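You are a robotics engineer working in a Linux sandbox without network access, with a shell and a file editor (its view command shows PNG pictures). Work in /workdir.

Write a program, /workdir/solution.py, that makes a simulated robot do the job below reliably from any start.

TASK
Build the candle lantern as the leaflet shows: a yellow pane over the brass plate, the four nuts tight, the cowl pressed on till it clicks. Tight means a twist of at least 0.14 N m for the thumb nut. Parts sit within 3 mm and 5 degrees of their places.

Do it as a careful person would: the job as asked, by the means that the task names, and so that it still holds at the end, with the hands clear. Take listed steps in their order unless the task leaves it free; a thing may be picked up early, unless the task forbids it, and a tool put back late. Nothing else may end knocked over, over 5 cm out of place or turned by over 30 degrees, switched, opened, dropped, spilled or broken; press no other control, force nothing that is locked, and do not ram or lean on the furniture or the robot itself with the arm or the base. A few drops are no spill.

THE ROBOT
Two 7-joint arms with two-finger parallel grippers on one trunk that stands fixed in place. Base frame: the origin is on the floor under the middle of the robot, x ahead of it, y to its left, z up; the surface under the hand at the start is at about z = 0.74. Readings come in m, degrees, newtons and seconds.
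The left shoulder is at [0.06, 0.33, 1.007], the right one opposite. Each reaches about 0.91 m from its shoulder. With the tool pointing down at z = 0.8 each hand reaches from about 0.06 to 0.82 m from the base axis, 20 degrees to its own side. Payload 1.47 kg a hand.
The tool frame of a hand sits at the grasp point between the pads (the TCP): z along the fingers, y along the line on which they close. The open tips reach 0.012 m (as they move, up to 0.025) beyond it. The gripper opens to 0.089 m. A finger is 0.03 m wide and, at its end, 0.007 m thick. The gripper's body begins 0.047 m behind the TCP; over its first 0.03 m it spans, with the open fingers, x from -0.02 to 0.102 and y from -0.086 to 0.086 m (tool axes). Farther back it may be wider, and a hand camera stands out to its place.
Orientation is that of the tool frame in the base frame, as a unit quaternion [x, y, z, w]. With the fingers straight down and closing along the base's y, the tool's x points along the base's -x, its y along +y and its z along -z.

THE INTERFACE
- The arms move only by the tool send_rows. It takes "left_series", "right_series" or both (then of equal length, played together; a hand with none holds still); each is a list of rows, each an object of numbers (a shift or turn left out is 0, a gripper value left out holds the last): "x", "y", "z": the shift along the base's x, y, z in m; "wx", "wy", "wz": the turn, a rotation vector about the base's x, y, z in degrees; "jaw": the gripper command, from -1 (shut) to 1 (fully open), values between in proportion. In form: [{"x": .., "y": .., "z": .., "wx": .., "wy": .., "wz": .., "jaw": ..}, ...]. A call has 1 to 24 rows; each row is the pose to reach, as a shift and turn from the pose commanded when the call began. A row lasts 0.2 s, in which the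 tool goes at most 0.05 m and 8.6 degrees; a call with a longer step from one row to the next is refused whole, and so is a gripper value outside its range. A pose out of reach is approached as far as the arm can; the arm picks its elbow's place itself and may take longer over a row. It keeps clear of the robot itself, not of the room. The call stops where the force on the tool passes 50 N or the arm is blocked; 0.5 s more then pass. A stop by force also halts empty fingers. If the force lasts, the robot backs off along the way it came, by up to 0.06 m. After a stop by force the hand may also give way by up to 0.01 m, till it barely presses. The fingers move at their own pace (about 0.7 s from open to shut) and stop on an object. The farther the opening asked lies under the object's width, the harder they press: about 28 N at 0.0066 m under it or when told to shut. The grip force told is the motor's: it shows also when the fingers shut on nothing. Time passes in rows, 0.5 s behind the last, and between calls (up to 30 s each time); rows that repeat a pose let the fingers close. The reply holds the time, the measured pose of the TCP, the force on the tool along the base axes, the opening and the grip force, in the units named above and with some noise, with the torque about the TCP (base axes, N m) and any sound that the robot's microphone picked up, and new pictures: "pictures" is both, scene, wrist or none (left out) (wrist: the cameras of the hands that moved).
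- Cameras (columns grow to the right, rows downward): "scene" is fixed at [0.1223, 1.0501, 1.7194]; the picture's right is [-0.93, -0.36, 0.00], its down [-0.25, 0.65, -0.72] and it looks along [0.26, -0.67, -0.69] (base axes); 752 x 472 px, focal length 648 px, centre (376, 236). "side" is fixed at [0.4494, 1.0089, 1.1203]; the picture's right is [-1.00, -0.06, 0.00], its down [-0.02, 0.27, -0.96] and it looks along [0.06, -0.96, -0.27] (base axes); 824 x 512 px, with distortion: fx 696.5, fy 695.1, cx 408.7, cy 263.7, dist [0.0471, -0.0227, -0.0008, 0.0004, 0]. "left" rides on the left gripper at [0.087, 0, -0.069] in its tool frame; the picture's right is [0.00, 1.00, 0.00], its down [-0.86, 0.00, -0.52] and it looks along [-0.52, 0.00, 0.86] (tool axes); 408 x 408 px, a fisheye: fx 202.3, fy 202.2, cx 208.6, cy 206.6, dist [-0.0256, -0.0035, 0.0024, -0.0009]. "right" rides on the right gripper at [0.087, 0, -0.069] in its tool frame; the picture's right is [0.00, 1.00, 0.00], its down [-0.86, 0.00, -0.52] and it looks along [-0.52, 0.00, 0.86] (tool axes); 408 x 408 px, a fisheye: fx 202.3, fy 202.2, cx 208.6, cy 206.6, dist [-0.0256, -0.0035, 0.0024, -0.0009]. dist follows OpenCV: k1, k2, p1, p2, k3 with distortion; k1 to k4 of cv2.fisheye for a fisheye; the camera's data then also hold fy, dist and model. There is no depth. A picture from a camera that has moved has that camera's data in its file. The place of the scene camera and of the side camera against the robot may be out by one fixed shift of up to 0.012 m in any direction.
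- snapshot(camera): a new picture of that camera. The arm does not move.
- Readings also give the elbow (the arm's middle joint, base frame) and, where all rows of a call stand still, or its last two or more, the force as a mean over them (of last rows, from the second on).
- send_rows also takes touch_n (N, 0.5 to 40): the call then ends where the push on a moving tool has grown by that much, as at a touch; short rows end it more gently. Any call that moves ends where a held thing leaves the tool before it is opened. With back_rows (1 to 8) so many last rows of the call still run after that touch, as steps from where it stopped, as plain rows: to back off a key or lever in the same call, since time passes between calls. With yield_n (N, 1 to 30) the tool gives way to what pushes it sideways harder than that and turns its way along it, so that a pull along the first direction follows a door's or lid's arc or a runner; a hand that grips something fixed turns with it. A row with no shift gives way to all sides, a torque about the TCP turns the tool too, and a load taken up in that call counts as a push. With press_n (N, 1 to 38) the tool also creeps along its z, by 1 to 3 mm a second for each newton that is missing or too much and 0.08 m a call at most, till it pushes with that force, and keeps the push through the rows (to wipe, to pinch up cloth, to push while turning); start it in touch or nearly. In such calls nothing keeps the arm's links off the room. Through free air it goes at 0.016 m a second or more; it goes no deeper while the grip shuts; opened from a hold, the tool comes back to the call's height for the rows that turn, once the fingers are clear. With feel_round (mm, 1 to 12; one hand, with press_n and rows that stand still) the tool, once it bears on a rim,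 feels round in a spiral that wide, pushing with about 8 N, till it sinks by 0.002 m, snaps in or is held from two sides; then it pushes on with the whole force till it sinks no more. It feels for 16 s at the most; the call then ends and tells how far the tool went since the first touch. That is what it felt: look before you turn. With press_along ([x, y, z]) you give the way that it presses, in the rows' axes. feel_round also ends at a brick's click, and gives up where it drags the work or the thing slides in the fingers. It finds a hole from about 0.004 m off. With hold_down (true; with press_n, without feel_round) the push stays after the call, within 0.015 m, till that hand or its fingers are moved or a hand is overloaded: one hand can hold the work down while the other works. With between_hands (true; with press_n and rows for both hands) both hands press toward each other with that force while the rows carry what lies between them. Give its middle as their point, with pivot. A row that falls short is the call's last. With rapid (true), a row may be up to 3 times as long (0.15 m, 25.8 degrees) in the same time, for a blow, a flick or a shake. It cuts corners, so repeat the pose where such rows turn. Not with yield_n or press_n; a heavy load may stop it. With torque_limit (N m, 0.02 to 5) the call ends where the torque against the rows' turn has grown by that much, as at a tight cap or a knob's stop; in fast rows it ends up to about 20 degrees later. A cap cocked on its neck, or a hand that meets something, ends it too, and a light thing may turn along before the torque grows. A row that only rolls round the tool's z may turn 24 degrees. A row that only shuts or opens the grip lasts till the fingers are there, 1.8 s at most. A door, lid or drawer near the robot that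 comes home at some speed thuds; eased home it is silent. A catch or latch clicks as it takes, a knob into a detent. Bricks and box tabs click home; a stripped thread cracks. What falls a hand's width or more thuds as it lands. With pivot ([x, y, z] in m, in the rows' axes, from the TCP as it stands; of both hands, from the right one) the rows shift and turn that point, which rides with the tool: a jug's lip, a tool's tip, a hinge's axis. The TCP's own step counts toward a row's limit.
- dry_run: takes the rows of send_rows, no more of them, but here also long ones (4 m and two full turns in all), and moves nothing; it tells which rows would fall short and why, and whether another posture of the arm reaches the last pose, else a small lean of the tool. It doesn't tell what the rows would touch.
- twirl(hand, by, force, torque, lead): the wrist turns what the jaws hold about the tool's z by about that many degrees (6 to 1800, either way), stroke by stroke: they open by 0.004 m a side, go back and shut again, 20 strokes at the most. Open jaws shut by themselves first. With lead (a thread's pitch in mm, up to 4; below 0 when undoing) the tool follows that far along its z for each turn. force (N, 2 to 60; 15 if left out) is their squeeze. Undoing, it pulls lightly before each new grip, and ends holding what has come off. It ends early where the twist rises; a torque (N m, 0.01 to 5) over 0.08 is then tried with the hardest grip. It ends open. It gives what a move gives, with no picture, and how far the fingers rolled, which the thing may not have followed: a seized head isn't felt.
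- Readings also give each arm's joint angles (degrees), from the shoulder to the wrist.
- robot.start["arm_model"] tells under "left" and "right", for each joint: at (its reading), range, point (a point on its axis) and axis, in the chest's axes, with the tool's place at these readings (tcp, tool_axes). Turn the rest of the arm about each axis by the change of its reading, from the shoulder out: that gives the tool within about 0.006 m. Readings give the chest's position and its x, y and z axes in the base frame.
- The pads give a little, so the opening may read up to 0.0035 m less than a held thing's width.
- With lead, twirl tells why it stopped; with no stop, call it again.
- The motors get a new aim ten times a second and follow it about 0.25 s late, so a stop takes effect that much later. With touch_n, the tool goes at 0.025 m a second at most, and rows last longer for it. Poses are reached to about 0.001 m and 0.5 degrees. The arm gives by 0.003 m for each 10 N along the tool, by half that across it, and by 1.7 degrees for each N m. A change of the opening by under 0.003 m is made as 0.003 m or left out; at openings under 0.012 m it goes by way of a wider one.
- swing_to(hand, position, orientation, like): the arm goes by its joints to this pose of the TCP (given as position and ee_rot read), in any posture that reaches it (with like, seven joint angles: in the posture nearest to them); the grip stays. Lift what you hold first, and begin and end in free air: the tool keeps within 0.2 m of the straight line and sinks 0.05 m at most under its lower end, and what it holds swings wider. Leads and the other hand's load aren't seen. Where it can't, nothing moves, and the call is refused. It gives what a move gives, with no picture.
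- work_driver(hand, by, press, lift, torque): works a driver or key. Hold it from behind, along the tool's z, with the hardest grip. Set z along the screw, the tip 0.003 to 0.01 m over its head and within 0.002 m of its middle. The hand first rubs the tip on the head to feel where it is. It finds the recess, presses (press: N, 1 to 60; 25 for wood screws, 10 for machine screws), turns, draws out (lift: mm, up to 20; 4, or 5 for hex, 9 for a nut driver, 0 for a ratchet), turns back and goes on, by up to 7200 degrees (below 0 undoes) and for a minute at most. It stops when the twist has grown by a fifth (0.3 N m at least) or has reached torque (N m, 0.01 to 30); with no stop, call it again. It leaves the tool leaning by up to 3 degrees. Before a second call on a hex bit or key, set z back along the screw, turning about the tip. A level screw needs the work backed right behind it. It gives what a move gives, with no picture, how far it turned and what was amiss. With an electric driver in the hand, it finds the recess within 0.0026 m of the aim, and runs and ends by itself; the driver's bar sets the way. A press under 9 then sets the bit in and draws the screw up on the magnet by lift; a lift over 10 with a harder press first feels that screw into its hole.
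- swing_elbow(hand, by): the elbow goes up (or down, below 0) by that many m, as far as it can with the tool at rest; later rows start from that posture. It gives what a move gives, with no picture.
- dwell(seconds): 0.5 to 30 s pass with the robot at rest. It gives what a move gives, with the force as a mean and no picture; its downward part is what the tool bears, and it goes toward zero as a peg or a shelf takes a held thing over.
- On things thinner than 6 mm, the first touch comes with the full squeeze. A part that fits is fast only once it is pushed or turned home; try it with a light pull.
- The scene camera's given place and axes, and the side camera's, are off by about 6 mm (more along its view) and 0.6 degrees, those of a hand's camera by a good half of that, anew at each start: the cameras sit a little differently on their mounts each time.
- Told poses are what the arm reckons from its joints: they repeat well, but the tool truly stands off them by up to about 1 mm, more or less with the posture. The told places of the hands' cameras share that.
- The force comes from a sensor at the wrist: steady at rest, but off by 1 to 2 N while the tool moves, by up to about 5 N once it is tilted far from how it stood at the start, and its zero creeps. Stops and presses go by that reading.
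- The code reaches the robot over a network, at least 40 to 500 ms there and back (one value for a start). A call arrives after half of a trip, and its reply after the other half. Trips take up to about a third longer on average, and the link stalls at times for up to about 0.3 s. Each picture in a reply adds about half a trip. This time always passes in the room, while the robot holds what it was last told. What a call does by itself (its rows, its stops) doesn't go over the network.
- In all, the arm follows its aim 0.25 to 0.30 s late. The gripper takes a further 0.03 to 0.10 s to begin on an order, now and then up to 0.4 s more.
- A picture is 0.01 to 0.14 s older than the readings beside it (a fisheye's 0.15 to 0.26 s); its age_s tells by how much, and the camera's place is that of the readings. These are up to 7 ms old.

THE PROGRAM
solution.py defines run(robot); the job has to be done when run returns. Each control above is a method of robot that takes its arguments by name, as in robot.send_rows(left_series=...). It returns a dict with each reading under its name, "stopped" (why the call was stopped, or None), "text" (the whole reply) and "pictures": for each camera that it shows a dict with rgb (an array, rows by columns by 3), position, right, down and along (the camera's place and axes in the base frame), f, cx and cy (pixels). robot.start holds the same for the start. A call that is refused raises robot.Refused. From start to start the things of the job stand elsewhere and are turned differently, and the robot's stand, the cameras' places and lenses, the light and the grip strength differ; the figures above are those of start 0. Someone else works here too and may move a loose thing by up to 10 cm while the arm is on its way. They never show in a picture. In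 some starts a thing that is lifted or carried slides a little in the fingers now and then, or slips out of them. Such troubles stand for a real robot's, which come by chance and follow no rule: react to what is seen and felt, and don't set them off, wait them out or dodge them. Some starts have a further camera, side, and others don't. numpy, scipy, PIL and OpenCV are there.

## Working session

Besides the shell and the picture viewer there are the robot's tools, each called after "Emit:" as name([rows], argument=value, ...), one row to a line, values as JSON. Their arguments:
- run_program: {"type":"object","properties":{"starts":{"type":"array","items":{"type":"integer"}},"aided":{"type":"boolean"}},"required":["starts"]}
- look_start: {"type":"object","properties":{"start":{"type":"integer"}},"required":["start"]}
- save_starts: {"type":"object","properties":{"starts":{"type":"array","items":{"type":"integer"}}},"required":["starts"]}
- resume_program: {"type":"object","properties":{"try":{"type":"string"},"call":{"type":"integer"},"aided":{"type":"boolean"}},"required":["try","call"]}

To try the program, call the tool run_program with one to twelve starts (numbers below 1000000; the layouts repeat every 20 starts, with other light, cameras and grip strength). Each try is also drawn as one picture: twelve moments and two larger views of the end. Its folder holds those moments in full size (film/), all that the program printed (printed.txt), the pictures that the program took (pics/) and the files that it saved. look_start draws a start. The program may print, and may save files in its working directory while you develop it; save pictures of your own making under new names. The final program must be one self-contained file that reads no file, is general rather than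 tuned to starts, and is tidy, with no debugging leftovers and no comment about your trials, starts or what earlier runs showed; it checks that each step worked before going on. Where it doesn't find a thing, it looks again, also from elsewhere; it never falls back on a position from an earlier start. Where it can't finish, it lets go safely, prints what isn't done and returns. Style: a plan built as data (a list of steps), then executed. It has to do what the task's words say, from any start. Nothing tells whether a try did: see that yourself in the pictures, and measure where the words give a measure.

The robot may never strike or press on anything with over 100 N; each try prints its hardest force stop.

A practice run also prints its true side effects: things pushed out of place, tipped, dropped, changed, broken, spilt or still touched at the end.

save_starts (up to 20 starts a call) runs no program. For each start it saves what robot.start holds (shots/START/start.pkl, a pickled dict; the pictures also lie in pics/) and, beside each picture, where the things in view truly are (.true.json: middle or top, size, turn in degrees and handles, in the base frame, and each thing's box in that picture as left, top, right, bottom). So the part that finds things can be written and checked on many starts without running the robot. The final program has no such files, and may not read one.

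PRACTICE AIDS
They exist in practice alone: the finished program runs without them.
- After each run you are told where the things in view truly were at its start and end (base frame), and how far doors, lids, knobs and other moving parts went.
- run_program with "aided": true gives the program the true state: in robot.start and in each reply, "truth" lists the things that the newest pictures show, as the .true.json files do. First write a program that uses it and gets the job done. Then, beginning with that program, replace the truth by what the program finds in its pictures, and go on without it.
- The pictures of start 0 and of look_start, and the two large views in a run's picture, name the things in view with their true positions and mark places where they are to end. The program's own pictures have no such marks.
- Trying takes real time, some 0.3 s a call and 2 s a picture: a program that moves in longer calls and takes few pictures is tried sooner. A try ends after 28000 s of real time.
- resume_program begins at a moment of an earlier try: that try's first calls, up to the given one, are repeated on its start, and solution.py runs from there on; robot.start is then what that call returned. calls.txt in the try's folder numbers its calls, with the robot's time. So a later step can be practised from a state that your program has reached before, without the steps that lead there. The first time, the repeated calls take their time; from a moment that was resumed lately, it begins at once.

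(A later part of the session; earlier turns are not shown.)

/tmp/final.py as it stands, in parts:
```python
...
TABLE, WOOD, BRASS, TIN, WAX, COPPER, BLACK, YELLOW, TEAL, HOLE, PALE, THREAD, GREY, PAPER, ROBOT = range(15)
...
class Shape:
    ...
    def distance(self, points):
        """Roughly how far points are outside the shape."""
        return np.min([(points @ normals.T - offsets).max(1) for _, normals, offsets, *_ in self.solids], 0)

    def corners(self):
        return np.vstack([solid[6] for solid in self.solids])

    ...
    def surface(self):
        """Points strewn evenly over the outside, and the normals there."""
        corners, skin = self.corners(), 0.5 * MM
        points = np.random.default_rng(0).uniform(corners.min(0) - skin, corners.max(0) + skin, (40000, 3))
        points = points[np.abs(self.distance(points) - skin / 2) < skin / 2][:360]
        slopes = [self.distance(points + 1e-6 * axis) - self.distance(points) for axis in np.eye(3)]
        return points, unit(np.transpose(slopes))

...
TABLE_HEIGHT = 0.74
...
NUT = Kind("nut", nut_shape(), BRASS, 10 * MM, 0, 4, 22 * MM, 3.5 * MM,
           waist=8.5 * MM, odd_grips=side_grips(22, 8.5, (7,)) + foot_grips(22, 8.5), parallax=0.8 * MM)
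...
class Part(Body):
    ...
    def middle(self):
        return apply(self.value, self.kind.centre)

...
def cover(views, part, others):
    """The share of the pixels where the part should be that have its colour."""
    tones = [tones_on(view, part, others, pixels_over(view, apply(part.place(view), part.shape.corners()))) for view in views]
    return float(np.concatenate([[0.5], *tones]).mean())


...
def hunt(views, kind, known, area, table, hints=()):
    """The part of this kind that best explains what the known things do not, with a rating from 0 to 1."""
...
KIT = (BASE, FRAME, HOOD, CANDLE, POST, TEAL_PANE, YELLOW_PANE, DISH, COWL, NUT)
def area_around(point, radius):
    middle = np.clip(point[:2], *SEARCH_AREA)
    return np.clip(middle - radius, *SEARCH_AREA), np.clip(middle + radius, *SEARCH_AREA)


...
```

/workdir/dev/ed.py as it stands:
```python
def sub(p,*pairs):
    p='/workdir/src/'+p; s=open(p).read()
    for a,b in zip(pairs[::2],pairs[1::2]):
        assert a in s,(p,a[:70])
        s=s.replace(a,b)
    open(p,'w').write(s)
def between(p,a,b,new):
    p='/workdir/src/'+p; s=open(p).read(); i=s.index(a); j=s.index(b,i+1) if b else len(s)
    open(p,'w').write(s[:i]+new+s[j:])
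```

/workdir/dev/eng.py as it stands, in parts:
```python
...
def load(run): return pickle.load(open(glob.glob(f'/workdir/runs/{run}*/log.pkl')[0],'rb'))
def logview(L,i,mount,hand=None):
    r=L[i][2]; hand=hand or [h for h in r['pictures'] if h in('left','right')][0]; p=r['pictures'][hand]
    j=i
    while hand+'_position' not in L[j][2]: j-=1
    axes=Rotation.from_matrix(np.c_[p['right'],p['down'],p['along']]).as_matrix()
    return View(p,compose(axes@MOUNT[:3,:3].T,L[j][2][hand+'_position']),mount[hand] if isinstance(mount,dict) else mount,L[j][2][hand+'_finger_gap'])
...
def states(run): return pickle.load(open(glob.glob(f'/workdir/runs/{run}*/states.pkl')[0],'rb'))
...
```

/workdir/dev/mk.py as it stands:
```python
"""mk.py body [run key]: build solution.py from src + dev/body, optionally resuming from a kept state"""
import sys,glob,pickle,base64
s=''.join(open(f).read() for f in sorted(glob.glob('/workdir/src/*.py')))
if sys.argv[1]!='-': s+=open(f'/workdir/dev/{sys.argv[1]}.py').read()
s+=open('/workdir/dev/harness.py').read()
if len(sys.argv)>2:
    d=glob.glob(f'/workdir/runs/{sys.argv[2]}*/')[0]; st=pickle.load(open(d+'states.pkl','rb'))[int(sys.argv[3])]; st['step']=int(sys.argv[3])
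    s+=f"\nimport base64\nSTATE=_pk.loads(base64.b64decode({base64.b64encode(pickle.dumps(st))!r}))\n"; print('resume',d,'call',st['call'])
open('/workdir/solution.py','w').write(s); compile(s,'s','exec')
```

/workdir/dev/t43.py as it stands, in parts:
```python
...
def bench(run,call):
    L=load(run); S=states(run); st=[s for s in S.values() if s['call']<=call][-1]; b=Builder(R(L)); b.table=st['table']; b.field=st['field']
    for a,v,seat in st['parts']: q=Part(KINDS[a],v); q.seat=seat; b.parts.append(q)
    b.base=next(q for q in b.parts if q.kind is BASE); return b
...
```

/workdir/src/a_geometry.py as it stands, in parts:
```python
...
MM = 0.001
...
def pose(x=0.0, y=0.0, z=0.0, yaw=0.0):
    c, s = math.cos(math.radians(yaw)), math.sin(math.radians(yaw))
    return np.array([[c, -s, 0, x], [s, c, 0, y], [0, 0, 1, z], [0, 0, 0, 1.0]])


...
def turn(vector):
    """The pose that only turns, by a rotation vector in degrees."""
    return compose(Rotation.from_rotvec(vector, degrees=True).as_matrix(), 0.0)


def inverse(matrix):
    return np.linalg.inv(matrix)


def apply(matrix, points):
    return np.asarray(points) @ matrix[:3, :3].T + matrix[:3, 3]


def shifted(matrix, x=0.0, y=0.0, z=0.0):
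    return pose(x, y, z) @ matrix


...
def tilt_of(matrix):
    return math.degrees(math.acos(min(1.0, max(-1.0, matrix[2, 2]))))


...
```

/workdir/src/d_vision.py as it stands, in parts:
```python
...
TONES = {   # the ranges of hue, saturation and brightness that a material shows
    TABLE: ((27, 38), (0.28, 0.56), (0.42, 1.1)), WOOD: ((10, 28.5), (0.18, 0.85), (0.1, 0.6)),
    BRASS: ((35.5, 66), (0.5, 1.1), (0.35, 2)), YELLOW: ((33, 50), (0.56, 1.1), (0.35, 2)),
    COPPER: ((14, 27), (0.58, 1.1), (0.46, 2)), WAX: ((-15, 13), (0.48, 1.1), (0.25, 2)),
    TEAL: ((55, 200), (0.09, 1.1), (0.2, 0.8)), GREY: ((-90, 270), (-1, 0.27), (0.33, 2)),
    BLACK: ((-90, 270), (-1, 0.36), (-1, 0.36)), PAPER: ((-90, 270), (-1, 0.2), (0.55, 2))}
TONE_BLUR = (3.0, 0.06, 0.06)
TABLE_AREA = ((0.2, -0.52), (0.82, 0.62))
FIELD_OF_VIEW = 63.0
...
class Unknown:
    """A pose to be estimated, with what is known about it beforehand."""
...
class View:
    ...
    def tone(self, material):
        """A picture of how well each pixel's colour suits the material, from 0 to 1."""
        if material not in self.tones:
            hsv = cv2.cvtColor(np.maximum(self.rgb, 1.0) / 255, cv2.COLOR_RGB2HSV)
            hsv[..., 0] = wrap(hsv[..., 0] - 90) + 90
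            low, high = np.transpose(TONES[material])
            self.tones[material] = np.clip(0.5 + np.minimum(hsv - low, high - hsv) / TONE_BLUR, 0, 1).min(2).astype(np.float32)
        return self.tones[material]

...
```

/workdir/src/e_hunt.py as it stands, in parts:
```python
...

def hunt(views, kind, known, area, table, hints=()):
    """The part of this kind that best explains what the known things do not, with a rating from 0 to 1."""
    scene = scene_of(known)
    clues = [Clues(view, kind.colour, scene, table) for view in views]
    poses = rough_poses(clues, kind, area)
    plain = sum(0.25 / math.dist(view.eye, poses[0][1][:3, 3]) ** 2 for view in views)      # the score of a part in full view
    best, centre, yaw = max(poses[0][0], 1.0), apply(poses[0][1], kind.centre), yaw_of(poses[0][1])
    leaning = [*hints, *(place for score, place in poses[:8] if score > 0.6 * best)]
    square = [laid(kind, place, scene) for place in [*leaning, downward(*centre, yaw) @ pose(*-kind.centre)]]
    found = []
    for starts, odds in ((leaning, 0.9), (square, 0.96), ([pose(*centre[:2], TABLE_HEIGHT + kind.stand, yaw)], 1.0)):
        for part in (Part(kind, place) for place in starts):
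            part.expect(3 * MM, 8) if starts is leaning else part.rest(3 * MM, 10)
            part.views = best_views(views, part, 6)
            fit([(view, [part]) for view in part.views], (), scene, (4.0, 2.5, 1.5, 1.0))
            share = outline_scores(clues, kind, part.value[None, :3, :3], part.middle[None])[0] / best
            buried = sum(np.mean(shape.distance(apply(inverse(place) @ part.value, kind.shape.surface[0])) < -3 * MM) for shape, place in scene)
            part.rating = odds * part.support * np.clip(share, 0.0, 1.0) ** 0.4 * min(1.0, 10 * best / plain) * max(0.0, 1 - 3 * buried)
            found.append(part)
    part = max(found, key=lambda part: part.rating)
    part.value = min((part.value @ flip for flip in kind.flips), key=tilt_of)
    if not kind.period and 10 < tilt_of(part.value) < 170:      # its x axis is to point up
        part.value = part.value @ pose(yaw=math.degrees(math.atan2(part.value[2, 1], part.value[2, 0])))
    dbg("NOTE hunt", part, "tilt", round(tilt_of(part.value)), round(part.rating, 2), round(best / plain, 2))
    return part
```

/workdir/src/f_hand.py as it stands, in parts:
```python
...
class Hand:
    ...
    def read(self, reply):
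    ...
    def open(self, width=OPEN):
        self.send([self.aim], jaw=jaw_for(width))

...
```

View /workdir/dev/a.png

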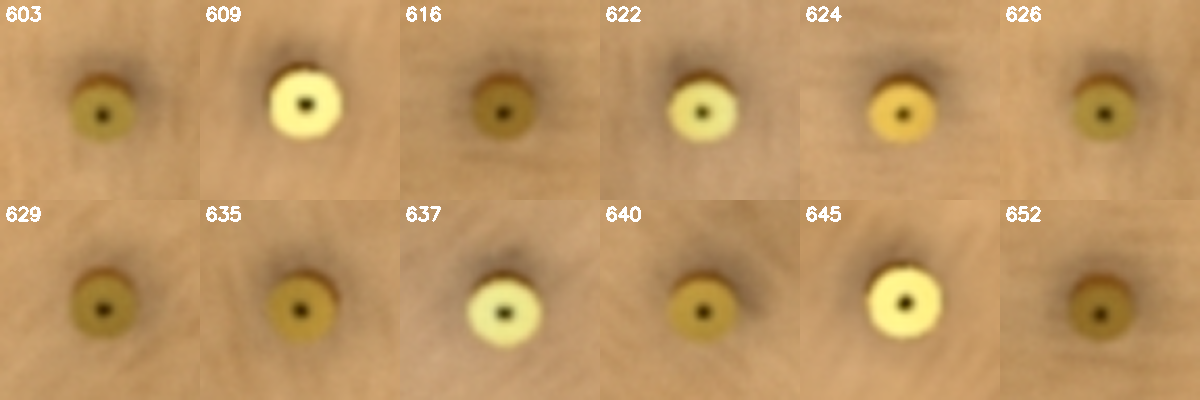

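```bash
cd /workdir && python - <<'E'
exec(open('dev/ed.py').read())
sub('d_vision.py','TONE_BLUR = (3.0, 0.06, 0.06)\n','''GLARES = {BRASS: [((45, 80), (0.22, 1.1), (0.85, 2))]}      # and those where it mirrors a lamp
TONE_BLUR = (3.0, 0.06, 0.06)
''',
'''            low, high = np.transpose(TONES[material])
            self.tones[material] = np.clip(0.5 + np.minimum(hsv - low, high - hsv) / TONE_BLUR, 0, 1).min(2).astype(np.float32)
''','''            ranges = map(np.transpose, [TONES[material], *GLARES.get(material, [])])
            margin = np.max([(np.minimum(hsv - low, high - hsv) / TONE_BLUR).min(2) for low, high in ranges], 0)
            self.tones[material] = np.clip(0.5 + margin, 0, 1).astype(np.float32)
''')
E
python - <<'E'
exec(open('/workdir/dev/t43.py').read().split("if __name__")[0])
dbg=show
L=load('027_start149'); S=states('027_start149'); st=[s for s in S.values() if s['call']<=609][-1]
M={h:Unknown(st['hands'][i][0],MM,.1) for i,h in enumerate(('left','right'))}
b=bench('027_start149',609)
b.parts=[p for p in b.parts if not(p.kind is NUT and p.seat is None)]
V={i:logview(L,i,M) for i in range(603,690) if L[i][0]=='snapshot'}
n=Part(NUT,pose(.2952,-.194,.74))
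print({i:round(cover([v],n,[]),2) for i,v in V.items()})
p=hunt([V[i] for i in (616,622,624,626)],NUT,b.parts,area_around(n.middle,.2),b.table)
p=hunt(p.views[:4]+[V[i] for i in (629,635,637,640)],NUT,b.parts,area_around(n.middle,.1),b.table,[p.value])
E
grep -h "sight \[\|confirm \[" runs/02[4-7]*/dbg.txt | python -c "
import sys,re,collections,numpy as np
D=collections.defaultdict(list)
for l in sys.stdin:
    m=re.search(r'(sight|confirm) \[([a-z ]+) \[.*sup (\S+)/\d+\] (\S+) ',l)
    if m and 'NOTE' not in l: D[m[1],m[2]].append((float(m[3]),float(m[4])))
for k,v in sorted(D.items()):
    v=np.array(v); print(k,len(v),'sup',np.sort(v[:,0])[:5],'share',np.sort(v[:,1])[:5],'sum',np.sort(v.sum(1))[:5].round(2))
"
```

```text
{603: 0.83, 609: 0.87, 616: 0.79, 622: 0.86, 624: 0.87, 626: 0.81, 629: 0.85, 635: 0.87, 637: 0.87, 640: 0.85, 645: 0.91, 652: 0.79, 658: 0.84, 660: 0.86, 662: 0.79, 664: 0.86, 670: 0.86, 672: 0.85, 674: 0.86, 681: 0.89, 684: 0.81}
NOTE hunt [nut [ 295.2  -193.94  740.2 ] yaw -49.36 n [-0. -0.] sup 0.86/188] tilt 0 0.78 0.91
NOTE hunt [nut [ 292.76 -190.12  758.35] yaw 120.55 n [ 13.45 -22.79] sup 0.88/221] tilt 152 0.78 0.92
('confirm', 'candle') 47 sup [0.78 0.82 0.83 0.86 0.86] share [0.96 0.96 0.97 0.97 0.97] sum [1.75 1.8  1.81 1.83 1.84]
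('confirm', 'cowl') 50 sup [0.65 0.72 0.72 0.76 0.77] share [0.73 0.73 0.73 0.74 0.74] sum [1.41 1.53 1.58 1.59 1.59]
('confirm', 'dish') 47 sup [0.73 0.74 0.74 0.76 0.77] share [0.97 0.98 0.98 0.98 0.98] sum [1.72 1.73 1.74 1.75 1.76]
('confirm', 'frame') 47 sup [0.8  0.85 0.86 0.86 0.87] share [0.86 0.89 0.9  0.92 0.93] sum [1.73 1.75 1.8  1.8  1.8 ]
('confirm', 'hood') 46 sup [0.49 0.51 0.53 0.53 0.54] share [0.75 0.76 0.76 0.77 0.77] sum [1.35 1.35 1.36 1.36 1.36]
('confirm', 'nut') 374 sup [0.45 0.47 0.5  0.52 0.52] share [0.05 0.05 0.05 0.06 0.06] sum [0.79 0.88 0.88 0.88 0.89]
('confirm', 'post') 188 sup [0.45 0.55 0.56 0.58 0.6 ] share [0.8  0.81 0.81 0.82 0.82] sum [1.38 1.43 1.44 1.48 1.51]
('confirm', 'teal pane') 94 sup [0.57 0.6  0.6  0.61 0.62] share [0.37 0.37 0.38 0.39 0.39] sum [0.95 1.02 1.02 1.05 1.05]
('confirm', 'yellow pane') 94 sup [0.75 0.78 0.78 0.8  0.8 ] share [0.71 0.72 0.74 0.76 0.78] sum [1.6  1.64 1.65 1.66 1.67]
('sight', 'base') 32 sup [0.75 0.75 0.77 0.78 0.78] share [0.93 0.93 0.93 0.93 0.93] sum [1.72 1.72 1.73 1.74 1.75]
('sight', 'candle') 104 sup [0.4  0.4  0.4  0.4  0.43] share [0. 0. 0. 0. 0.] sum [0.4  0.4  0.4  0.4  0.43]
('sight', 'cowl') 116 sup [0.42 0.93 0.97 0.97 0.98] share [0.   0.73 0.74 0.75 0.75] sum [0.42 1.71 1.73 1.74 1.75]
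('sight', 'dish') 97 sup [0.02 0.24 0.44 0.58 0.59] share [0.   0.88 0.88 0.9  0.9 ] sum [0.24 0.93 1.43 1.58 1.58]
('sight', 'frame') 114 sup [0.36 0.39 0.71 0.72 0.73] share [0.25 0.34 0.88 0.88 0.9 ] sum [0.64 0.7  1.65 1.68 1.68]
('sight', 'hood') 146 sup [0.36 0.46 0.67 0.72 0.72] share [0.   0.05 0.62 0.76 0.81] sum [0.36 0.51 1.37 1.48 1.55]
('sight', 'nut') 477 sup [0.35 0.35 0.37 0.37 0.38] share [0.   0.   0.   0.   0.01] sum [0.35 0.37 0.38 0.38 0.4 ]
('sight', 'post') 386 sup [0.51 0.61 0.76 0.78 0.78] share [0.61 0.64 0.65 0.66 0.66] sum [1.45 1.47 1.48 1.49 1.5 ]
('sight', 'teal pane') 188 sup [0.66 0.67 0.69 0.71 0.71] share [0.63 0.64 0.65 0.65 0.66] sum [1.42 1.46 1.46 1.48 1.48]
('sight', 'yellow pane') 190 sup [0.39 0.53 0.59 0.61 0.62] share [0.33 0.5  0.56 0.59 0.61] sum [0.97 1.04 1.11 1.23 1.24]
```

```bash
cd /workdir && python - <<'E'
exec(open('dev/ed.py').read())
sub('e_hunt.py','def hunt(views,','''def steady(part, scene):
    """Whether the part's middle is over the places where it touches the table and other things."""
    points = apply(part.value, np.vstack([part.cloud, part.shape.surface[0]]))
    gaps = np.min([points[:, 2] - TABLE_HEIGHT, *(shape.distance(apply(inverse(place), points)) for shape, place in scene)], 0)
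    touching = points[gaps < max(gaps.min(), 0.0) + 1.5 * MM, :2].astype(np.float32)
    return gaps.min() < 3 * MM and cv2.pointPolygonTest(cv2.convexHull(touching), tuple(part.middle[:2]), True) > -1.5 * MM


def hunt(views,''',
'part = max(found, key=lambda part: part.rating)','part = max(found, key=lambda part: part.rating * (1.0 if steady(part, scene) else 0.8))',
'dbg("NOTE hunt", part, "tilt", round(tilt_of(part.value)), round(part.rating, 2), round(best / plain, 2))',
'dbg("NOTE hunt", part, "tilt", round(tilt_of(part.value)), round(part.rating, 2), round(best / plain, 2), "" if steady(part, scene) else "unsteady", "" if part.rating == max(p.rating for p in found) else "swapped")')
E
cat > dev/t46.py <<'E'
exec(open('/workdir/dev/t43.py').read().split("if __name__")[0])
dbg=show
L=load('027_start149'); S=states('027_start149'); st=[s for s in S.values() if s['call']<=609][-1]
M={h:Unknown(st['hands'][i][0],MM,.1) for i,h in enumerate(('left','right'))}
b=bench('027_start149',609)
b.parts=[p for p in b.parts if not(p.kind is NUT and p.seat is None)]
V={i:logview(L,i,M) for i in range(603,690) if L[i][0]=='snapshot'}
n=Part(NUT,pose(.2952,-.194,.74))
p=hunt([V[i] for i in (616,622,624,626)],NUT,b.parts,area_around(n.middle,.2),b.table)
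p=hunt(p.views[:4]+[V[i] for i in (629,635,637,640)],NUT,b.parts,area_around(n.middle,.1),b.table,[p.value])
for k in KIT:
    r=[]
    for t in (0,10,20,30,45,60,90,120,150,165,180):
        v=turn([t,0,0]); v=shifted(v,.5,0,.74-apply(v,k.shape.corners())[:,2].min())
        if steady(Part(k,v),[]): r.append(t)
    print(k.name,r)
E
python dev/t46.py
```

```text
NOTE hunt [nut [ 295.2  -193.94  740.2 ] yaw -49.36 n [-0. -0.] sup 0.86/188] tilt 0 0.78 0.91  
NOTE hunt [nut [ 295.25 -193.89  740.25] yaw -148.25 n [-0.   -0.01] sup 0.84/288] tilt 0 0.77 0.92  swapped
base [0, 45, 180]
frame [0, 90, 180]
hood [0, 60, 120, 165, 180]
candle [0, 45, 90, 180]
post [0, 10, 90, 180]
teal pane [0, 90, 180]
yellow pane [0, 90, 180]
dish [0, 90, 180]
cowl [0, 45, 60, 90, 165, 180]
nut [0, 10, 20, 30, 45, 60, 90, 120, 180]
```

```bash
cd /workdir && python dev/final.py /tmp/final.py && python dev/mk.py -
```

```text
2164 lines 110858 bytes; longest 144 over140 3 over120 56
```

Emit:
run_program(starts=[151,152,153,154,155,156,157,158,159,161,164,169])

```text
start 151: the program ran to its end; ended at 1590 s after 808 calls; force stops 0; side effects: none; picture: runs/028_start151/film.png
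truly, at the start (base frame, m): lantern base middle [0.586, 0.219, 0.802], turned 173.0 degrees; candle dish middle [0.288, 0.143, 0.748], turned -20.0 degrees; stub candle middle [0.356, 0.205, 0.762], turned 11.0 degrees; grooved post middle [0.312, 0.464, 0.795], turned -89.0 degrees; yellow pane middle [0.417, 0.379, 0.791], turned -68.0 degrees; grooved post middle [0.313, 0.414, 0.795], turned 91.0 degrees; teal pane middle [0.449, 0.392, 0.791], turned -68.0 degrees; grooved post middle [0.314, 0.364, 0.795], turned 1.0 degrees; yellow pane middle [0.514, 0.419, 0.791], turned -68.0 degrees; grooved post middle [0.316, 0.314, 0.795], turned -89.0 degrees; teal pane middle [0.482, 0.406, 0.791], turned -68.0 degrees; top frame middle [0.527, -0.146, 0.745], turned 166.0 degrees; copper hood middle [0.596, -0.332, 0.765], turned -49.0 degrees; thumb nut middle [0.343, -0.274, 0.747], turned -142.0 degrees; thumb nut middle [0.308, 0.07, 0.747], turned 42.0 degrees; thumb nut middle [0.344, -0.112, 0.747], turned 49.0 degrees
truly, at the end (base frame, m): lantern base middle [0.588, 0.214, 0.802], turned 170.0 degrees; candle dish middle [0.588, 0.213, 0.761], turned 53.0 degrees; stub candle middle [0.588, 0.213, 0.779], turned 32.0 degrees; grooved post middle [0.641, 0.252, 0.798], turned 170.0 degrees; yellow pane middle [0.58, 0.169, 0.799], turned -10.0 degrees; grooved post middle [0.535, 0.176, 0.798], turned -10.0 degrees; teal pane middle [0.634, 0.206, 0.799], turned -100.0 degrees; grooved post middle [0.551, 0.267, 0.798], turned -100.0 degrees; yellow pane middle [0.596, 0.259, 0.799], turned -10.0 degrees; grooved post middle [0.625, 0.161, 0.798], turned 80.0 degrees; teal pane middle [0.543, 0.222, 0.799], turned -100.0 degrees; top frame middle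 [0.589, 0.214, 0.848], turned 171.0 degrees; copper hood middle [0.588, 0.213, 0.871], turned -9.0 degrees; thumb nut middle [0.551, 0.267, 0.86], turned -120.0 degrees; thumb nut middle [0.535, 0.177, 0.86], turned 34.0 degrees; thumb nut middle [0.641, 0.252, 0.86], turned 96.0 degrees
Trouble in step 'the hood into the frame': the hood slipped out of the fingers.
SLID 1 hops 28 calls 808 real 1220 cpu 115

start 152: the program ran to its end; ended at 1632 s after 816 calls; force stops 0; side effects: none; picture: runs/028_start152/film.png
truly, at the start (base frame, m): lantern base middle [0.395, 0.12, 0.802], turned -47.0 degrees; candle dish middle [0.553, 0.172, 0.748], turned 25.0 degrees; stub candle middle [0.252, 0.229, 0.762], turned -121.0 degrees; grooved post middle [0.3, 0.453, 0.795], turned -98.0 degrees; yellow pane middle [0.405, 0.312, 0.791], turned -83.0 degrees; grooved post middle [0.293, 0.403, 0.795], turned 82.0 degrees; teal pane middle [0.44, 0.316, 0.791], turned -83.0 degrees; grooved post middle [0.286, 0.354, 0.795], turned -8.0 degrees; yellow pane middle [0.51, 0.324, 0.791], turned -83.0 degrees; grooved post middle [0.279, 0.304, 0.795], turned -98.0 degrees; teal pane middle [0.475, 0.32, 0.791], turned -83.0 degrees; top frame middle [0.437, -0.123, 0.745], turned 86.0 degrees; copper hood middle [0.458, -0.334, 0.765], turned 97.0 degrees; thumb nut middle [0.542, -0.32, 0.747], turned 66.0 degrees; thumb nut middle [0.604, -0.186, 0.747], turned 164.0 degrees; thumb nut middle [0.293, -0.346, 0.747], turned 176.0 degrees
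truly, at the end (base frame, m): lantern base middle [0.397, 0.113, 0.802], turned -52.0 degrees; candle dish middle [0.397, 0.112, 0.761], turned 30.0 degrees; stub candle middle [0.397, 0.112, 0.779], turned -83.0 degrees; grooved post middle [0.389, 0.049, 0.798], turned 39.0 degrees; yellow pane middle [0.361, 0.085, 0.799], turned -52.0 degrees; grooved post middle [0.333, 0.122, 0.798], turned -53.0 degrees; teal pane middle [0.37, 0.15, 0.799], turned 38.0 degrees; grooved post middle [0.406, 0.178, 0.798], turned -142.0 degrees; yellow pane middle [0.434, 0.142, 0.799], turned -52.0 degrees; grooved post middle [0.462, 0.106, 0.798], turned 127.0 degrees; teal pane middle [0.426, 0.077, 0.799], turned 38.0 degrees; top frame middle [0.397, 0.114, 0.848], turned 128.0 degrees; copper hood middle [0.398, 0.114, 0.871], turned -142.0 degrees; thumb nut middle [0.389, 0.049, 0.86], turned 70.0 degrees; thumb nut middle [0.333, 0.122, 0.86], turned 170.0 degrees; thumb nut middle [0.462, 0.105, 0.86], turned 176.0 degrees
Trouble in step 'the dish into the recess': the dish is not where it was.
SLID 1 hops 29 calls 816 real 1179 cpu 102

start 153: the program ran to its end; ended at 1534 s after 795 calls; force stops 0; side effects: none; picture: runs/028_start153/film.png
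truly, at the start (base frame, m): lantern base middle [0.487, 0.073, 0.802], turned -126.0 degrees; candle dish middle [0.325, 0.147, 0.748], turned 14.0 degrees; stub candle middle [0.33, -0.228, 0.762], turned 6.0 degrees; grooved post middle [0.347, 0.45, 0.795], turned -57.0 degrees; yellow pane middle [0.506, 0.259, 0.791], turned -78.0 degrees; grooved post middle [0.374, 0.408, 0.795], turned 123.0 degrees; teal pane middle [0.54, 0.266, 0.791], turned -78.0 degrees; grooved post middle [0.402, 0.366, 0.795], turned 33.0 degrees; yellow pane middle [0.608, 0.28, 0.791], turned -78.0 degrees; grooved post middle [0.429, 0.324, 0.795], turned -57.0 degrees; teal pane middle [0.574, 0.273, 0.791], turned -78.0 degrees; top frame middle [0.395, -0.348, 0.745], turned 83.0 degrees; copper hood middle [0.628, -0.248, 0.765], turned -151.0 degrees; thumb nut middle [0.305, -0.118, 0.747], turned 15.0 degrees; thumb nut middle [0.429, -0.15, 0.747], turned 112.0 degrees; thumb nut middle [0.25, 0.114, 0.747], turned -98.0 degrees
truly, at the end (base frame, m): lantern base middle [0.493, 0.07, 0.802], turned -127.0 degrees; candle dish middle [0.493, 0.069, 0.761], turned 7.0 degrees; stub candle middle [0.494, 0.068, 0.779], turned 29.0 degrees; grooved post middle [0.558, 0.079, 0.798], turned 143.0 degrees; yellow pane middle [0.456, 0.098, 0.799], turned 52.0 degrees; grooved post middle [0.484, 0.135, 0.798], turned -128.0 degrees; teal pane middle [0.465, 0.033, 0.799], turned -38.0 degrees; grooved post middle [0.501, 0.005, 0.798], turned 52.0 degrees; yellow pane middle [0.528, 0.041, 0.799], turned 52.0 degrees; grooved post middle [0.428, 0.062, 0.798], turned -37.0 degrees; teal pane middle [0.521, 0.107, 0.799], turned -37.0 degrees; top frame middle [0.493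, 0.07, 0.848], turned 142.0 degrees; copper hood middle [0.493, 0.071, 0.871], turned -128.0 degrees; thumb nut middle [0.557, 0.079, 0.86], turned -16.0 degrees; thumb nut middle [0.501, 0.005, 0.86], turned 74.0 degrees; thumb nut middle [0.484, 0.134, 0.86], turned -110.0 degrees
Trouble in step 'the hood into the frame': the hood slipped out of the fingers.
SLID 1 hops 24 calls 795 real 1182 cpu 105

start 154: the program ran to its end; ended at 1768 s after 807 calls; force stops 0; side effects: none; picture: runs/028_start154/film.png
truly, at the start (base frame, m): lantern base middle [0.564, -0.039, 0.802], turned -92.0 degrees; candle dish middle [0.396, 0.042, 0.748], turned -162.0 degrees; stub candle middle [0.314, -0.379, 0.762], turned -117.0 degrees; grooved post middle [0.239, 0.343, 0.795], turned -79.0 degrees; yellow pane middle [0.473, 0.228, 0.791], turned -128.0 degrees; grooved post middle [0.249, 0.294, 0.795], turned 101.0 degrees; teal pane middle [0.501, 0.206, 0.791], turned -128.0 degrees; grooved post middle [0.258, 0.245, 0.795], turned 11.0 degrees; yellow pane middle [0.556, 0.163, 0.791], turned -128.0 degrees; grooved post middle [0.268, 0.196, 0.795], turned -79.0 degrees; teal pane middle [0.528, 0.185, 0.791], turned -128.0 degrees; top frame middle [0.36, -0.12, 0.745], turned -91.0 degrees; copper hood middle [0.472, -0.303, 0.765], turned 19.0 degrees; thumb nut middle [0.238, -0.416, 0.747], turned -95.0 degrees; thumb nut middle [0.235, -0.053, 0.747], turned -9.0 degrees; thumb nut middle [0.396, 0.137, 0.747], turned 27.0 degrees
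truly, at the end (base frame, m): lantern base middle [0.552, -0.014, 0.802], turned -94.0 degrees; candle dish middle [0.552, -0.015, 0.761], turned 164.0 degrees; stub candle middle [0.552, -0.015, 0.779], turned -120.0 degrees; grooved post middle [0.602, 0.028, 0.798], turned 176.0 degrees; yellow pane middle [0.505, -0.011, 0.799], turned 85.0 degrees; grooved post middle [0.595, -0.063, 0.798], turned 85.0 degrees; teal pane middle [0.555, 0.031, 0.799], turned 176.0 degrees; grooved post middle [0.502, -0.057, 0.798], turned -4.0 degrees; yellow pane middle [0.598, -0.018, 0.799], turned 86.0 degrees; grooved post middle [0.51, 0.035, 0.798], turned -96.0 degrees; teal pane middle [0.549, -0.06, 0.799], turned 176.0 degrees; top frame middle [0.552, -0.014, 0.848], turned -95.0 degrees; copper hood middle [0.552, -0.013, 0.871], turned 85.0 degrees; thumb nut middle [0.503, -0.057, 0.86], turned -72.0 degrees; thumb nut middle [0.595, -0.064, 0.86], turned -75.0 degrees; thumb nut middle [0.602, 0.028, 0.86], turned -11.0 degrees
SLID 0 hops 27 calls 807 real 1270 cpu 93

start 155: the program ran to its end; ended at 1818 s after 864 calls; force stops 0; side effects: none; picture: runs/028_start155/film.png
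truly, at the start (base frame, m): lantern base middle [0.523, 0.221, 0.802], turned -24.0 degrees; candle dish middle [0.289, 0.219, 0.748], turned 163.0 degrees; stub candle middle [0.444, 0.101, 0.762], turned -91.0 degrees; grooved post middle [0.265, 0.473, 0.795], turned -81.0 degrees; yellow pane middle [0.459, 0.411, 0.791], turned -105.0 degrees; grooved post middle [0.273, 0.423, 0.795], turned 99.0 degrees; teal pane middle [0.493, 0.402, 0.791], turned -105.0 degrees; grooved post middle [0.281, 0.374, 0.795], turned 9.0 degrees; yellow pane middle [0.561, 0.384, 0.791], turned -105.0 degrees; grooved post middle [0.289, 0.325, 0.795], turned -81.0 degrees; teal pane middle [0.527, 0.393, 0.791], turned -105.0 degrees; top frame middle [0.43, -0.013, 0.745], turned -172.0 degrees; copper hood middle [0.329, -0.205, 0.765], turned -5.0 degrees; thumb nut middle [0.581, -0.088, 0.747], turned -168.0 degrees; thumb nut middle [0.292, -0.048, 0.747], turned -177.0 degrees; thumb nut middle [0.246, -0.244, 0.747], turned 150.0 degrees
truly, at the end (base frame, m): lantern base middle [0.527, 0.219, 0.802], turned -27.0 degrees; candle dish middle [0.526, 0.218, 0.761], turned -133.0 degrees; stub candle middle [0.526, 0.218, 0.779], turned -27.0 degrees; grooved post middle [0.589, 0.239, 0.798], turned 153.0 degrees; yellow pane middle [0.506, 0.178, 0.799], turned 153.0 degrees; grooved post middle [0.465, 0.198, 0.798], turned -26.0 degrees; teal pane middle [0.567, 0.198, 0.799], turned -117.0 degrees; grooved post middle [0.507, 0.281, 0.798], turned -117.0 degrees; yellow pane middle [0.548, 0.261, 0.799], turned 153.0 degrees; grooved post middle [0.547, 0.157, 0.798], turned 64.0 degrees; teal pane middle [0.486, 0.24, 0.799], turned -117.0 degrees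; top frame middle [0.526, 0.219, 0.848], turned -116.0 degrees; copper hood middle [0.527, 0.218, 0.871], turned 64.0 degrees; thumb nut middle [0.465, 0.198, 0.86], turned -157.0 degrees; thumb nut middle [0.506, 0.28, 0.86], turned -114.0 degrees; thumb nut middle [0.547, 0.157, 0.86], turned 113.0 degrees
Trouble in step 'nut 4 onto its rod': the fingers met something on the way to the nut.
Trouble in step 'nut 4 onto its rod': the fingers met something on the way to the nut.
Trouble in step 'nut 4 onto its rod': the fingers met something on the way to the nut.
Trouble in step 'nut 4 onto its rod': the right hand was stopped: stopped in row 5 (right hand): the arm was blocked; the commanded pose is now the measured one.
Trouble in step 'nut 4 onto its rod': the right hand was stopped: stopped in row 3 (right hand): the arm was blocked (forearm on something outside); the commanded pose is now the measured one.
Trouble in step 'nut 4 onto its rod': the right hand was stopped: stopped in row 2 (right hand): the arm was blocked (forearm on something outside); the commanded pose is now the measured one.
Trouble in step 'nut 4 onto its rod': the right hand was stopped: stopped in row 1 (right hand): the arm was blocked (forearm on something outside); the commanded pose is now the measured one.
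SLID 0 hops 27 calls 864 real 1273 cpu 124

start 156: the program ran to its end; ended at 1592 s after 778 calls; force stops 0; side effects: none; picture: runs/028_start156/film.png
truly, at the start (base frame, m): lantern base middle [0.414, 0.007, 0.802], turned -106.0 degrees; candle dish middle [0.561, 0.133, 0.748], turned 154.0 degrees; stub candle middle [0.474, -0.315, 0.762], turned 107.0 degrees; grooved post middle [0.329, 0.361, 0.795], turned -76.0 degrees; yellow pane middle [0.448, 0.246, 0.791], turned -72.0 degrees; grooved post middle [0.341, 0.313, 0.795], turned 104.0 degrees; teal pane middle [0.482, 0.256, 0.791], turned -72.0 degrees; grooved post middle [0.353, 0.264, 0.795], turned 14.0 degrees; yellow pane middle [0.548, 0.278, 0.791], turned -72.0 degrees; grooved post middle [0.365, 0.216, 0.795], turned -76.0 degrees; teal pane middle [0.515, 0.267, 0.791], turned -72.0 degrees; top frame middle [0.613, -0.17, 0.745], turned 54.0 degrees; copper hood middle [0.376, -0.413, 0.765], turned -93.0 degrees; thumb nut middle [0.55, -0.291, 0.747], turned -24.0 degrees; thumb nut middle [0.607, -0.309, 0.747], turned -23.0 degrees; thumb nut middle [0.4, -0.189, 0.747], turned 97.0 degrees
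truly, at the end (base frame, m): lantern base middle [0.418, 0.004, 0.802], turned -108.0 degrees; candle dish middle [0.418, 0.004, 0.761], turned -165.0 degrees; stub candle middle [0.418, 0.004, 0.779], turned 180.0 degrees; grooved post middle [0.476, 0.033, 0.798], turned 162.0 degrees; yellow pane middle [0.374, 0.018, 0.799], turned -108.0 degrees; grooved post middle [0.448, -0.055, 0.798], turned 72.0 degrees; teal pane middle [0.403, -0.04, 0.799], turned -18.0 degrees; grooved post middle [0.36, -0.026, 0.798], turned -16.0 degrees; yellow pane middle [0.462, -0.011, 0.799], turned -108.0 degrees; grooved post middle [0.388, 0.061, 0.798], turned -106.0 degrees; teal pane middle [0.432, 0.048, 0.799], turned -18.0 degrees; top frame middle [0.418, 0.003, 0.848], turned 72.0 degrees; copper hood middle [0.418, 0.004, 0.871], turned -18.0 degrees; thumb nut middle [0.36, -0.026, 0.86], turned -40.0 degrees; thumb nut middle [0.448, -0.054, 0.86], turned -40.0 degrees; thumb nut middle [0.388, 0.062, 0.86], turned 77.0 degrees
SLID 0 hops 27 calls 778 real 1140 cpu 87

start 157: the program ran to its end; ended at 1612 s after 780 calls; force stops 0; side effects: none; picture: runs/028_start157/film.png
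truly, at the start (base frame, m): lantern base middle [0.362, 0.24, 0.802], turned -71.0 degrees; candle dish middle [0.344, 0.106, 0.748], turned 38.0 degrees; stub candle middle [0.403, -0.024, 0.762], turned 94.0 degrees; grooved post middle [0.376, 0.536, 0.795], turned -84.0 degrees; yellow pane middle [0.473, 0.44, 0.791], turned -120.0 degrees; grooved post middle [0.381, 0.486, 0.795], turned 96.0 degrees; teal pane middle [0.503, 0.423, 0.791], turned -120.0 degrees; grooved post middle [0.387, 0.437, 0.795], turned 6.0 degrees; yellow pane middle [0.564, 0.388, 0.791], turned -120.0 degrees; grooved post middle [0.392, 0.387, 0.795], turned -84.0 degrees; teal pane middle [0.533, 0.405, 0.791], turned -120.0 degrees; top frame middle [0.562, 0.008, 0.745], turned 171.0 degrees; copper hood middle [0.568, 0.238, 0.765], turned -83.0 degrees; thumb nut middle [0.348, -0.165, 0.747], turned -96.0 degrees; thumb nut middle [0.381, -0.084, 0.747], turned 161.0 degrees; thumb nut middle [0.454, 0.065, 0.747], turned -70.0 degrees
truly, at the end (base frame, m): lantern base middle [0.363, 0.237, 0.802], turned -73.0 degrees; candle dish middle [0.362, 0.236, 0.761], turned 115.0 degrees; stub candle middle [0.362, 0.236, 0.779], turned 52.0 degrees; grooved post middle [0.42, 0.206, 0.798], turned 106.0 degrees; yellow pane middle [0.407, 0.25, 0.799], turned 106.0 degrees; grooved post middle [0.305, 0.268, 0.798], turned -73.0 degrees; teal pane middle [0.349, 0.281, 0.799], turned -164.0 degrees; grooved post middle [0.332, 0.18, 0.798], turned 16.0 degrees; yellow pane middle [0.319, 0.224, 0.799], turned 107.0 degrees; grooved post middle [0.394, 0.294, 0.798], turned -163.0 degrees; teal pane middle [0.376, 0.192, 0.799], turned -164.0 degrees; top frame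 middle [0.363, 0.237, 0.848], turned -164.0 degrees; copper hood middle [0.363, 0.238, 0.871], turned -74.0 degrees; thumb nut middle [0.306, 0.268, 0.86], turned -76.0 degrees; thumb nut middle [0.332, 0.18, 0.86], turned 144.0 degrees; thumb nut middle [0.394, 0.294, 0.86], turned -55.0 degrees
Trouble in step 'the cowl onto the chimney': the cowl is not where it was.
SLID 2 hops 23 calls 780 real 1138 cpu 100

start 158: the program ran to its end; ended at 1531 s after 812 calls; force stops 0; side effects: none; picture: runs/028_start158/film.png
truly, at the start (base frame, m): lantern base middle [0.4, 0.136, 0.802], turned -17.0 degrees; candle dish middle [0.412, -0.06, 0.748], turned 176.0 degrees; stub candle middle [0.677, 0.178, 0.762], turned -150.0 degrees; grooved post middle [0.336, 0.406, 0.795], turned -75.0 degrees; yellow pane middle [0.439, 0.369, 0.791], turned -93.0 degrees; grooved post middle [0.35, 0.358, 0.795], turned 105.0 degrees; teal pane middle [0.474, 0.367, 0.791], turned -93.0 degrees; grooved post middle [0.363, 0.31, 0.795], turned 15.0 degrees; yellow pane middle [0.543, 0.363, 0.791], turned -93.0 degrees; grooved post middle [0.376, 0.261, 0.795], turned -75.0 degrees; teal pane middle [0.509, 0.365, 0.791], turned -93.0 degrees; top frame middle [0.561, -0.064, 0.745], turned -13.0 degrees; copper hood middle [0.755, -0.239, 0.765], turned 101.0 degrees; thumb nut middle [0.412, -0.171, 0.747], turned -78.0 degrees; thumb nut middle [0.601, 0.192, 0.747], turned 163.0 degrees; thumb nut middle [0.514, 0.093, 0.747], turned -34.0 degrees
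truly, at the end (base frame, m): lantern base middle [0.404, 0.138, 0.802], turned -21.0 degrees; candle dish middle [0.404, 0.138, 0.761], turned -175.0 degrees; stub candle middle [0.404, 0.137, 0.779], turned -111.0 degrees; grooved post middle [0.378, 0.198, 0.798], turned -110.0 degrees; yellow pane middle [0.421, 0.181, 0.799], turned 159.0 degrees; grooved post middle [0.464, 0.165, 0.798], turned 160.0 degrees; teal pane middle [0.448, 0.121, 0.799], turned 69.0 degrees; grooved post middle [0.431, 0.079, 0.798], turned 69.0 degrees; yellow pane middle [0.388, 0.096, 0.799], turned 159.0 degrees; grooved post middle [0.345, 0.112, 0.798], turned -21.0 degrees; teal pane middle [0.361, 0.155, 0.799], turned 69.0 degrees; top frame middle [0.404, 0.138, 0.848], turned 69.0 degrees; copper hood middle [0.404, 0.138, 0.871], turned 159.0 degrees; thumb nut middle [0.464, 0.165, 0.86], turned -75.0 degrees; thumb nut middle [0.378, 0.198, 0.86], turned 38.0 degrees; thumb nut middle [0.431, 0.079, 0.86], turned -92.0 degrees
Trouble in step 'nut 2 onto its rod': the nut is not where it was.
SLID 0 hops 24 calls 812 real 1107 cpu 101

start 159: the program ran to its end; ended at 1732 s after 901 calls; force stops 0; side effects: none; picture: runs/028_start159/film.png
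truly, at the start (base frame, m): lantern base middle [0.35, 0.043, 0.802], turned 2.0 degrees; candle dish middle [0.347, 0.195, 0.748], turned -11.0 degrees; stub candle middle [0.476, -0.179, 0.762], turned 57.0 degrees; grooved post middle [0.323, 0.47, 0.795], turned -75.0 degrees; yellow pane middle [0.466, 0.316, 0.791], turned -125.0 degrees; grooved post middle [0.336, 0.422, 0.795], turned 105.0 degrees; teal pane middle [0.495, 0.296, 0.791], turned -125.0 degrees; grooved post middle [0.348, 0.373, 0.795], turned 15.0 degrees; yellow pane middle [0.552, 0.255, 0.791], turned -125.0 degrees; grooved post middle [0.361, 0.325, 0.795], turned -75.0 degrees; teal pane middle [0.523, 0.276, 0.791], turned -125.0 degrees; top frame middle [0.572, 0.01, 0.745], turned -74.0 degrees; copper hood middle [0.445, -0.353, 0.765], turned -166.0 degrees; thumb nut middle [0.323, -0.225, 0.747], turned -39.0 degrees; thumb nut middle [0.355, -0.169, 0.747], turned -61.0 degrees; thumb nut middle [0.398, -0.089, 0.747], turned -41.0 degrees
truly, at the end (base frame, m): lantern base middle [0.351, 0.041, 0.802], turned -1.0 degrees; candle dish middle [0.351, 0.04, 0.761], turned -41.0 degrees; stub candle middle [0.351, 0.041, 0.779], turned 117.0 degrees; grooved post middle [0.398, 0.086, 0.798], turned 179.0 degrees; yellow pane middle [0.351, -0.006, 0.799], turned 179.0 degrees; grooved post middle [0.397, -0.006, 0.798], turned 89.0 degrees; teal pane middle [0.398, 0.04, 0.799], turned 89.0 degrees; grooved post middle [0.305, -0.005, 0.798], turned 1.0 degrees; yellow pane middle [0.352, 0.087, 0.799], turned 180.0 degrees; grooved post middle [0.306, 0.087, 0.798], turned -92.0 degrees; teal pane middle [0.305, 0.042, 0.799], turned 89.0 degrees; top frame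 middle [0.352, 0.041, 0.848], turned -1.0 degrees; copper hood middle [0.352, 0.041, 0.871], turned -90.0 degrees; thumb nut middle [0.306, 0.087, 0.86], turned -43.0 degrees; thumb nut middle [0.305, -0.005, 0.86], turned -38.0 degrees; thumb nut middle [0.397, -0.006, 0.86], turned -15.0 degrees
Trouble in step 'post 2 over its rod': the post slipped out of the fingers.
Trouble in step 'nut 2 onto its rod': the nut slipped out of the fingers.
Trouble in step 'nut 2 onto its rod': the nut slipped out of the fingers.
SLID 1 hops 23 calls 901 real 1228 cpu 138

start 161: the program ran to its end; ended at 1803 s after 931 calls; force stops 0; side effects: none; picture: runs/028_start161/film.png
truly, at the start (base frame, m): lantern base middle [0.718, 0.059, 0.802], turned -64.0 degrees; candle dish middle [0.495, 0.025, 0.748], turned 112.0 degrees; stub candle middle [0.672, -0.319, 0.762], turned -106.0 degrees; grooved post middle [0.472, 0.363, 0.795], turned -79.0 degrees; yellow pane middle [0.604, 0.236, 0.791], turned -103.0 degrees; grooved post middle [0.482, 0.314, 0.795], turned 101.0 degrees; teal pane middle [0.638, 0.227, 0.791], turned -103.0 degrees; grooved post middle [0.492, 0.265, 0.795], turned 11.0 degrees; yellow pane middle [0.706, 0.211, 0.791], turned -103.0 degrees; grooved post middle [0.502, 0.216, 0.795], turned -79.0 degrees; teal pane middle [0.672, 0.219, 0.791], turned -103.0 degrees; top frame middle [0.665, -0.138, 0.745], turned -67.0 degrees; copper hood middle [0.487, -0.335, 0.765], turned -110.0 degrees; thumb nut middle [0.474, -0.204, 0.747], turned -60.0 degrees; thumb nut middle [0.534, -0.122, 0.747], turned 23.0 degrees; thumb nut middle [0.428, 0.153, 0.747], turned -54.0 degrees
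truly, at the end (base frame, m): lantern base middle [0.602, 0.085, 0.802], turned -68.0 degrees; candle dish middle [0.602, 0.084, 0.761], turned 15.0 degrees; stub candle middle [0.602, 0.083, 0.779], turned -83.0 degrees; grooved post middle [0.542, 0.111, 0.798], turned -69.0 degrees; yellow pane middle [0.645, 0.102, 0.799], turned 112.0 degrees; grooved post middle [0.662, 0.06, 0.798], turned 112.0 degrees; teal pane middle [0.585, 0.127, 0.799], turned -158.0 degrees; grooved post middle [0.577, 0.025, 0.798], turned 22.0 degrees; yellow pane middle [0.559, 0.067, 0.799], turned 112.0 degrees; grooved post middle [0.628, 0.145, 0.798], turned -157.0 degrees; teal pane middle [0.619, 0.042, 0.799], turned -158.0 degrees; top frame middle [0.603, 0.085, 0.848], turned 22.0 degrees; copper hood middle [0.604, 0.084, 0.871], turned -68.0 degrees; thumb nut middle [0.542, 0.11, 0.86], turned -66.0 degrees; thumb nut middle [0.662, 0.06, 0.86], turned 15.0 degrees; thumb nut middle [0.577, 0.025, 0.86], turned -64.0 degrees
Trouble in step 'the hood into the frame': the hood slipped out of the fingers.
Trouble in step 'the cowl clicked home': the cowl does not click.
Trouble in step 'the cowl clicked home': the cowl does not click.
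Trouble in step 'the cowl clicked home': the cowl does not click.
Trouble in step 'the cowl clicked home': the cowl does not click.
Trouble in step 'the cowl clicked home': the cowl does not click.
Trouble in step 'the cowl clicked home': the cowl does not click.
Trouble in step 'the cowl clicked home': the cowl does not click.
Trouble in step 'the cowl clicked home': the cowl does not click.
Stopped, as the cowl does not click. Not done: the cowl clicked home
SLID 0 hops 23 calls 931 real 1313 cpu 142

start 164: the program ran to its end; ended at 1928 s after 897 calls; force stops 0; side effects: none; picture: runs/028_start164/film.png
truly, at the start (base frame, m): lantern base middle [0.688, 0.046, 0.802], turned 143.0 degrees; candle dish middle [0.362, 0.12, 0.748], turned -169.0 degrees; stub candle middle [0.453, 0.102, 0.762], turned -23.0 degrees; grooved post middle [0.429, 0.365, 0.795], turned -90.0 degrees; yellow pane middle [0.502, 0.258, 0.791], turned -107.0 degrees; grooved post middle [0.429, 0.315, 0.795], turned 90.0 degrees; teal pane middle [0.536, 0.248, 0.791], turned -107.0 degrees; grooved post middle [0.429, 0.265, 0.795], turned 0.0 degrees; yellow pane middle [0.603, 0.227, 0.791], turned -107.0 degrees; grooved post middle [0.429, 0.215, 0.795], turned -90.0 degrees; teal pane middle [0.569, 0.237, 0.791], turned -107.0 degrees; top frame middle [0.571, -0.132, 0.745], turned -100.0 degrees; copper hood middle [0.507, -0.395, 0.765], turned -89.0 degrees; thumb nut middle [0.388, -0.012, 0.747], turned -54.0 degrees; thumb nut middle [0.758, -0.272, 0.747], turned 152.0 degrees; thumb nut middle [0.486, -0.022, 0.747], turned 97.0 degrees
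truly, at the end (base frame, m): lantern base middle [0.612, 0.085, 0.802], turned 139.0 degrees; candle dish middle [0.611, 0.084, 0.761], turned 151.0 degrees; stub candle middle [0.611, 0.084, 0.779], turned -4.0 degrees; grooved post middle [0.677, 0.089, 0.798], turned 138.0 degrees; yellow pane middle [0.581, 0.05, 0.799], turned 139.0 degrees; grooved post middle [0.547, 0.08, 0.798], turned -41.0 degrees; teal pane middle [0.578, 0.115, 0.799], turned -131.0 degrees; grooved post middle [0.616, 0.02, 0.798], turned 48.0 degrees; yellow pane middle [0.642, 0.12, 0.799], turned 139.0 degrees; grooved post middle [0.607, 0.15, 0.798], turned -131.0 degrees; teal pane middle [0.646, 0.055, 0.799], turned -131.0 degrees; top frame middle [0.613, 0.085, 0.848], turned -41.0 degrees; copper hood middle [0.613, 0.085, 0.871], turned 48.0 degrees; thumb nut middle [0.677, 0.089, 0.86], turned 150.0 degrees; thumb nut middle [0.616, 0.02, 0.86], turned 145.0 degrees; thumb nut middle [0.547, 0.081, 0.86], turned 147.0 degrees
SLID 2 hops 25 calls 897 real 1329 cpu 115

start 169: the program ran to its end; ended at 1473 s after 817 calls; force stops 0; side effects: none; picture: runs/028_start169/film.png
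truly, at the start (base frame, m): lantern base middle [0.557, 0.219, 0.802], turned 3.0 degrees; candle dish middle [0.569, 0.027, 0.748], turned -52.0 degrees; stub candle middle [0.285, -0.063, 0.762], turned -163.0 degrees; grooved post middle [0.423, 0.415, 0.795], turned -96.0 degrees; yellow pane middle [0.498, 0.383, 0.791], turned -105.0 degrees; grooved post middle [0.418, 0.365, 0.795], turned 84.0 degrees; teal pane middle [0.531, 0.374, 0.791], turned -105.0 degrees; grooved post middle [0.413, 0.315, 0.795], turned -6.0 degrees; yellow pane middle [0.599, 0.356, 0.791], turned -105.0 degrees; grooved post middle [0.408, 0.265, 0.795], turned -96.0 degrees; teal pane middle [0.565, 0.365, 0.791], turned -105.0 degrees; top frame middle [0.424, 0.008, 0.745], turned 48.0 degrees; copper hood middle [0.412, -0.152, 0.765], turned -56.0 degrees; thumb nut middle [0.431, 0.199, 0.747], turned -47.0 degrees; thumb nut middle [0.315, 0.187, 0.747], turned 117.0 degrees; thumb nut middle [0.328, -0.19, 0.747], turned -91.0 degrees
truly, at the end (base frame, m): lantern base middle [0.56, 0.215, 0.802], turned -1.0 degrees; candle dish middle [0.559, 0.214, 0.761], turned -54.0 degrees; stub candle middle [0.558, 0.213, 0.779], turned -103.0 degrees; grooved post middle [0.607, 0.259, 0.798], turned 179.0 degrees; yellow pane middle [0.558, 0.168, 0.799], turned 180.0 degrees; grooved post middle [0.513, 0.169, 0.798], turned -1.0 degrees; teal pane middle [0.606, 0.213, 0.799], turned 89.0 degrees; grooved post middle [0.514, 0.262, 0.798], turned -91.0 degrees; yellow pane middle [0.56, 0.26, 0.799], turned 178.0 degrees; grooved post middle [0.605, 0.168, 0.798], turned 88.0 degrees; teal pane middle [0.514, 0.215, 0.799], turned 89.0 degrees; top frame middle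 [0.56, 0.215, 0.848], turned 89.0 degrees; copper hood middle [0.561, 0.215, 0.871], turned -1.0 degrees; thumb nut middle [0.514, 0.262, 0.86], turned 77.0 degrees; thumb nut middle [0.606, 0.26, 0.86], turned 118.0 degrees; thumb nut middle [0.513, 0.17, 0.86], turned -39.0 degrees
SLID 0 hops 29 calls 817 real 1057 cpu 90
```

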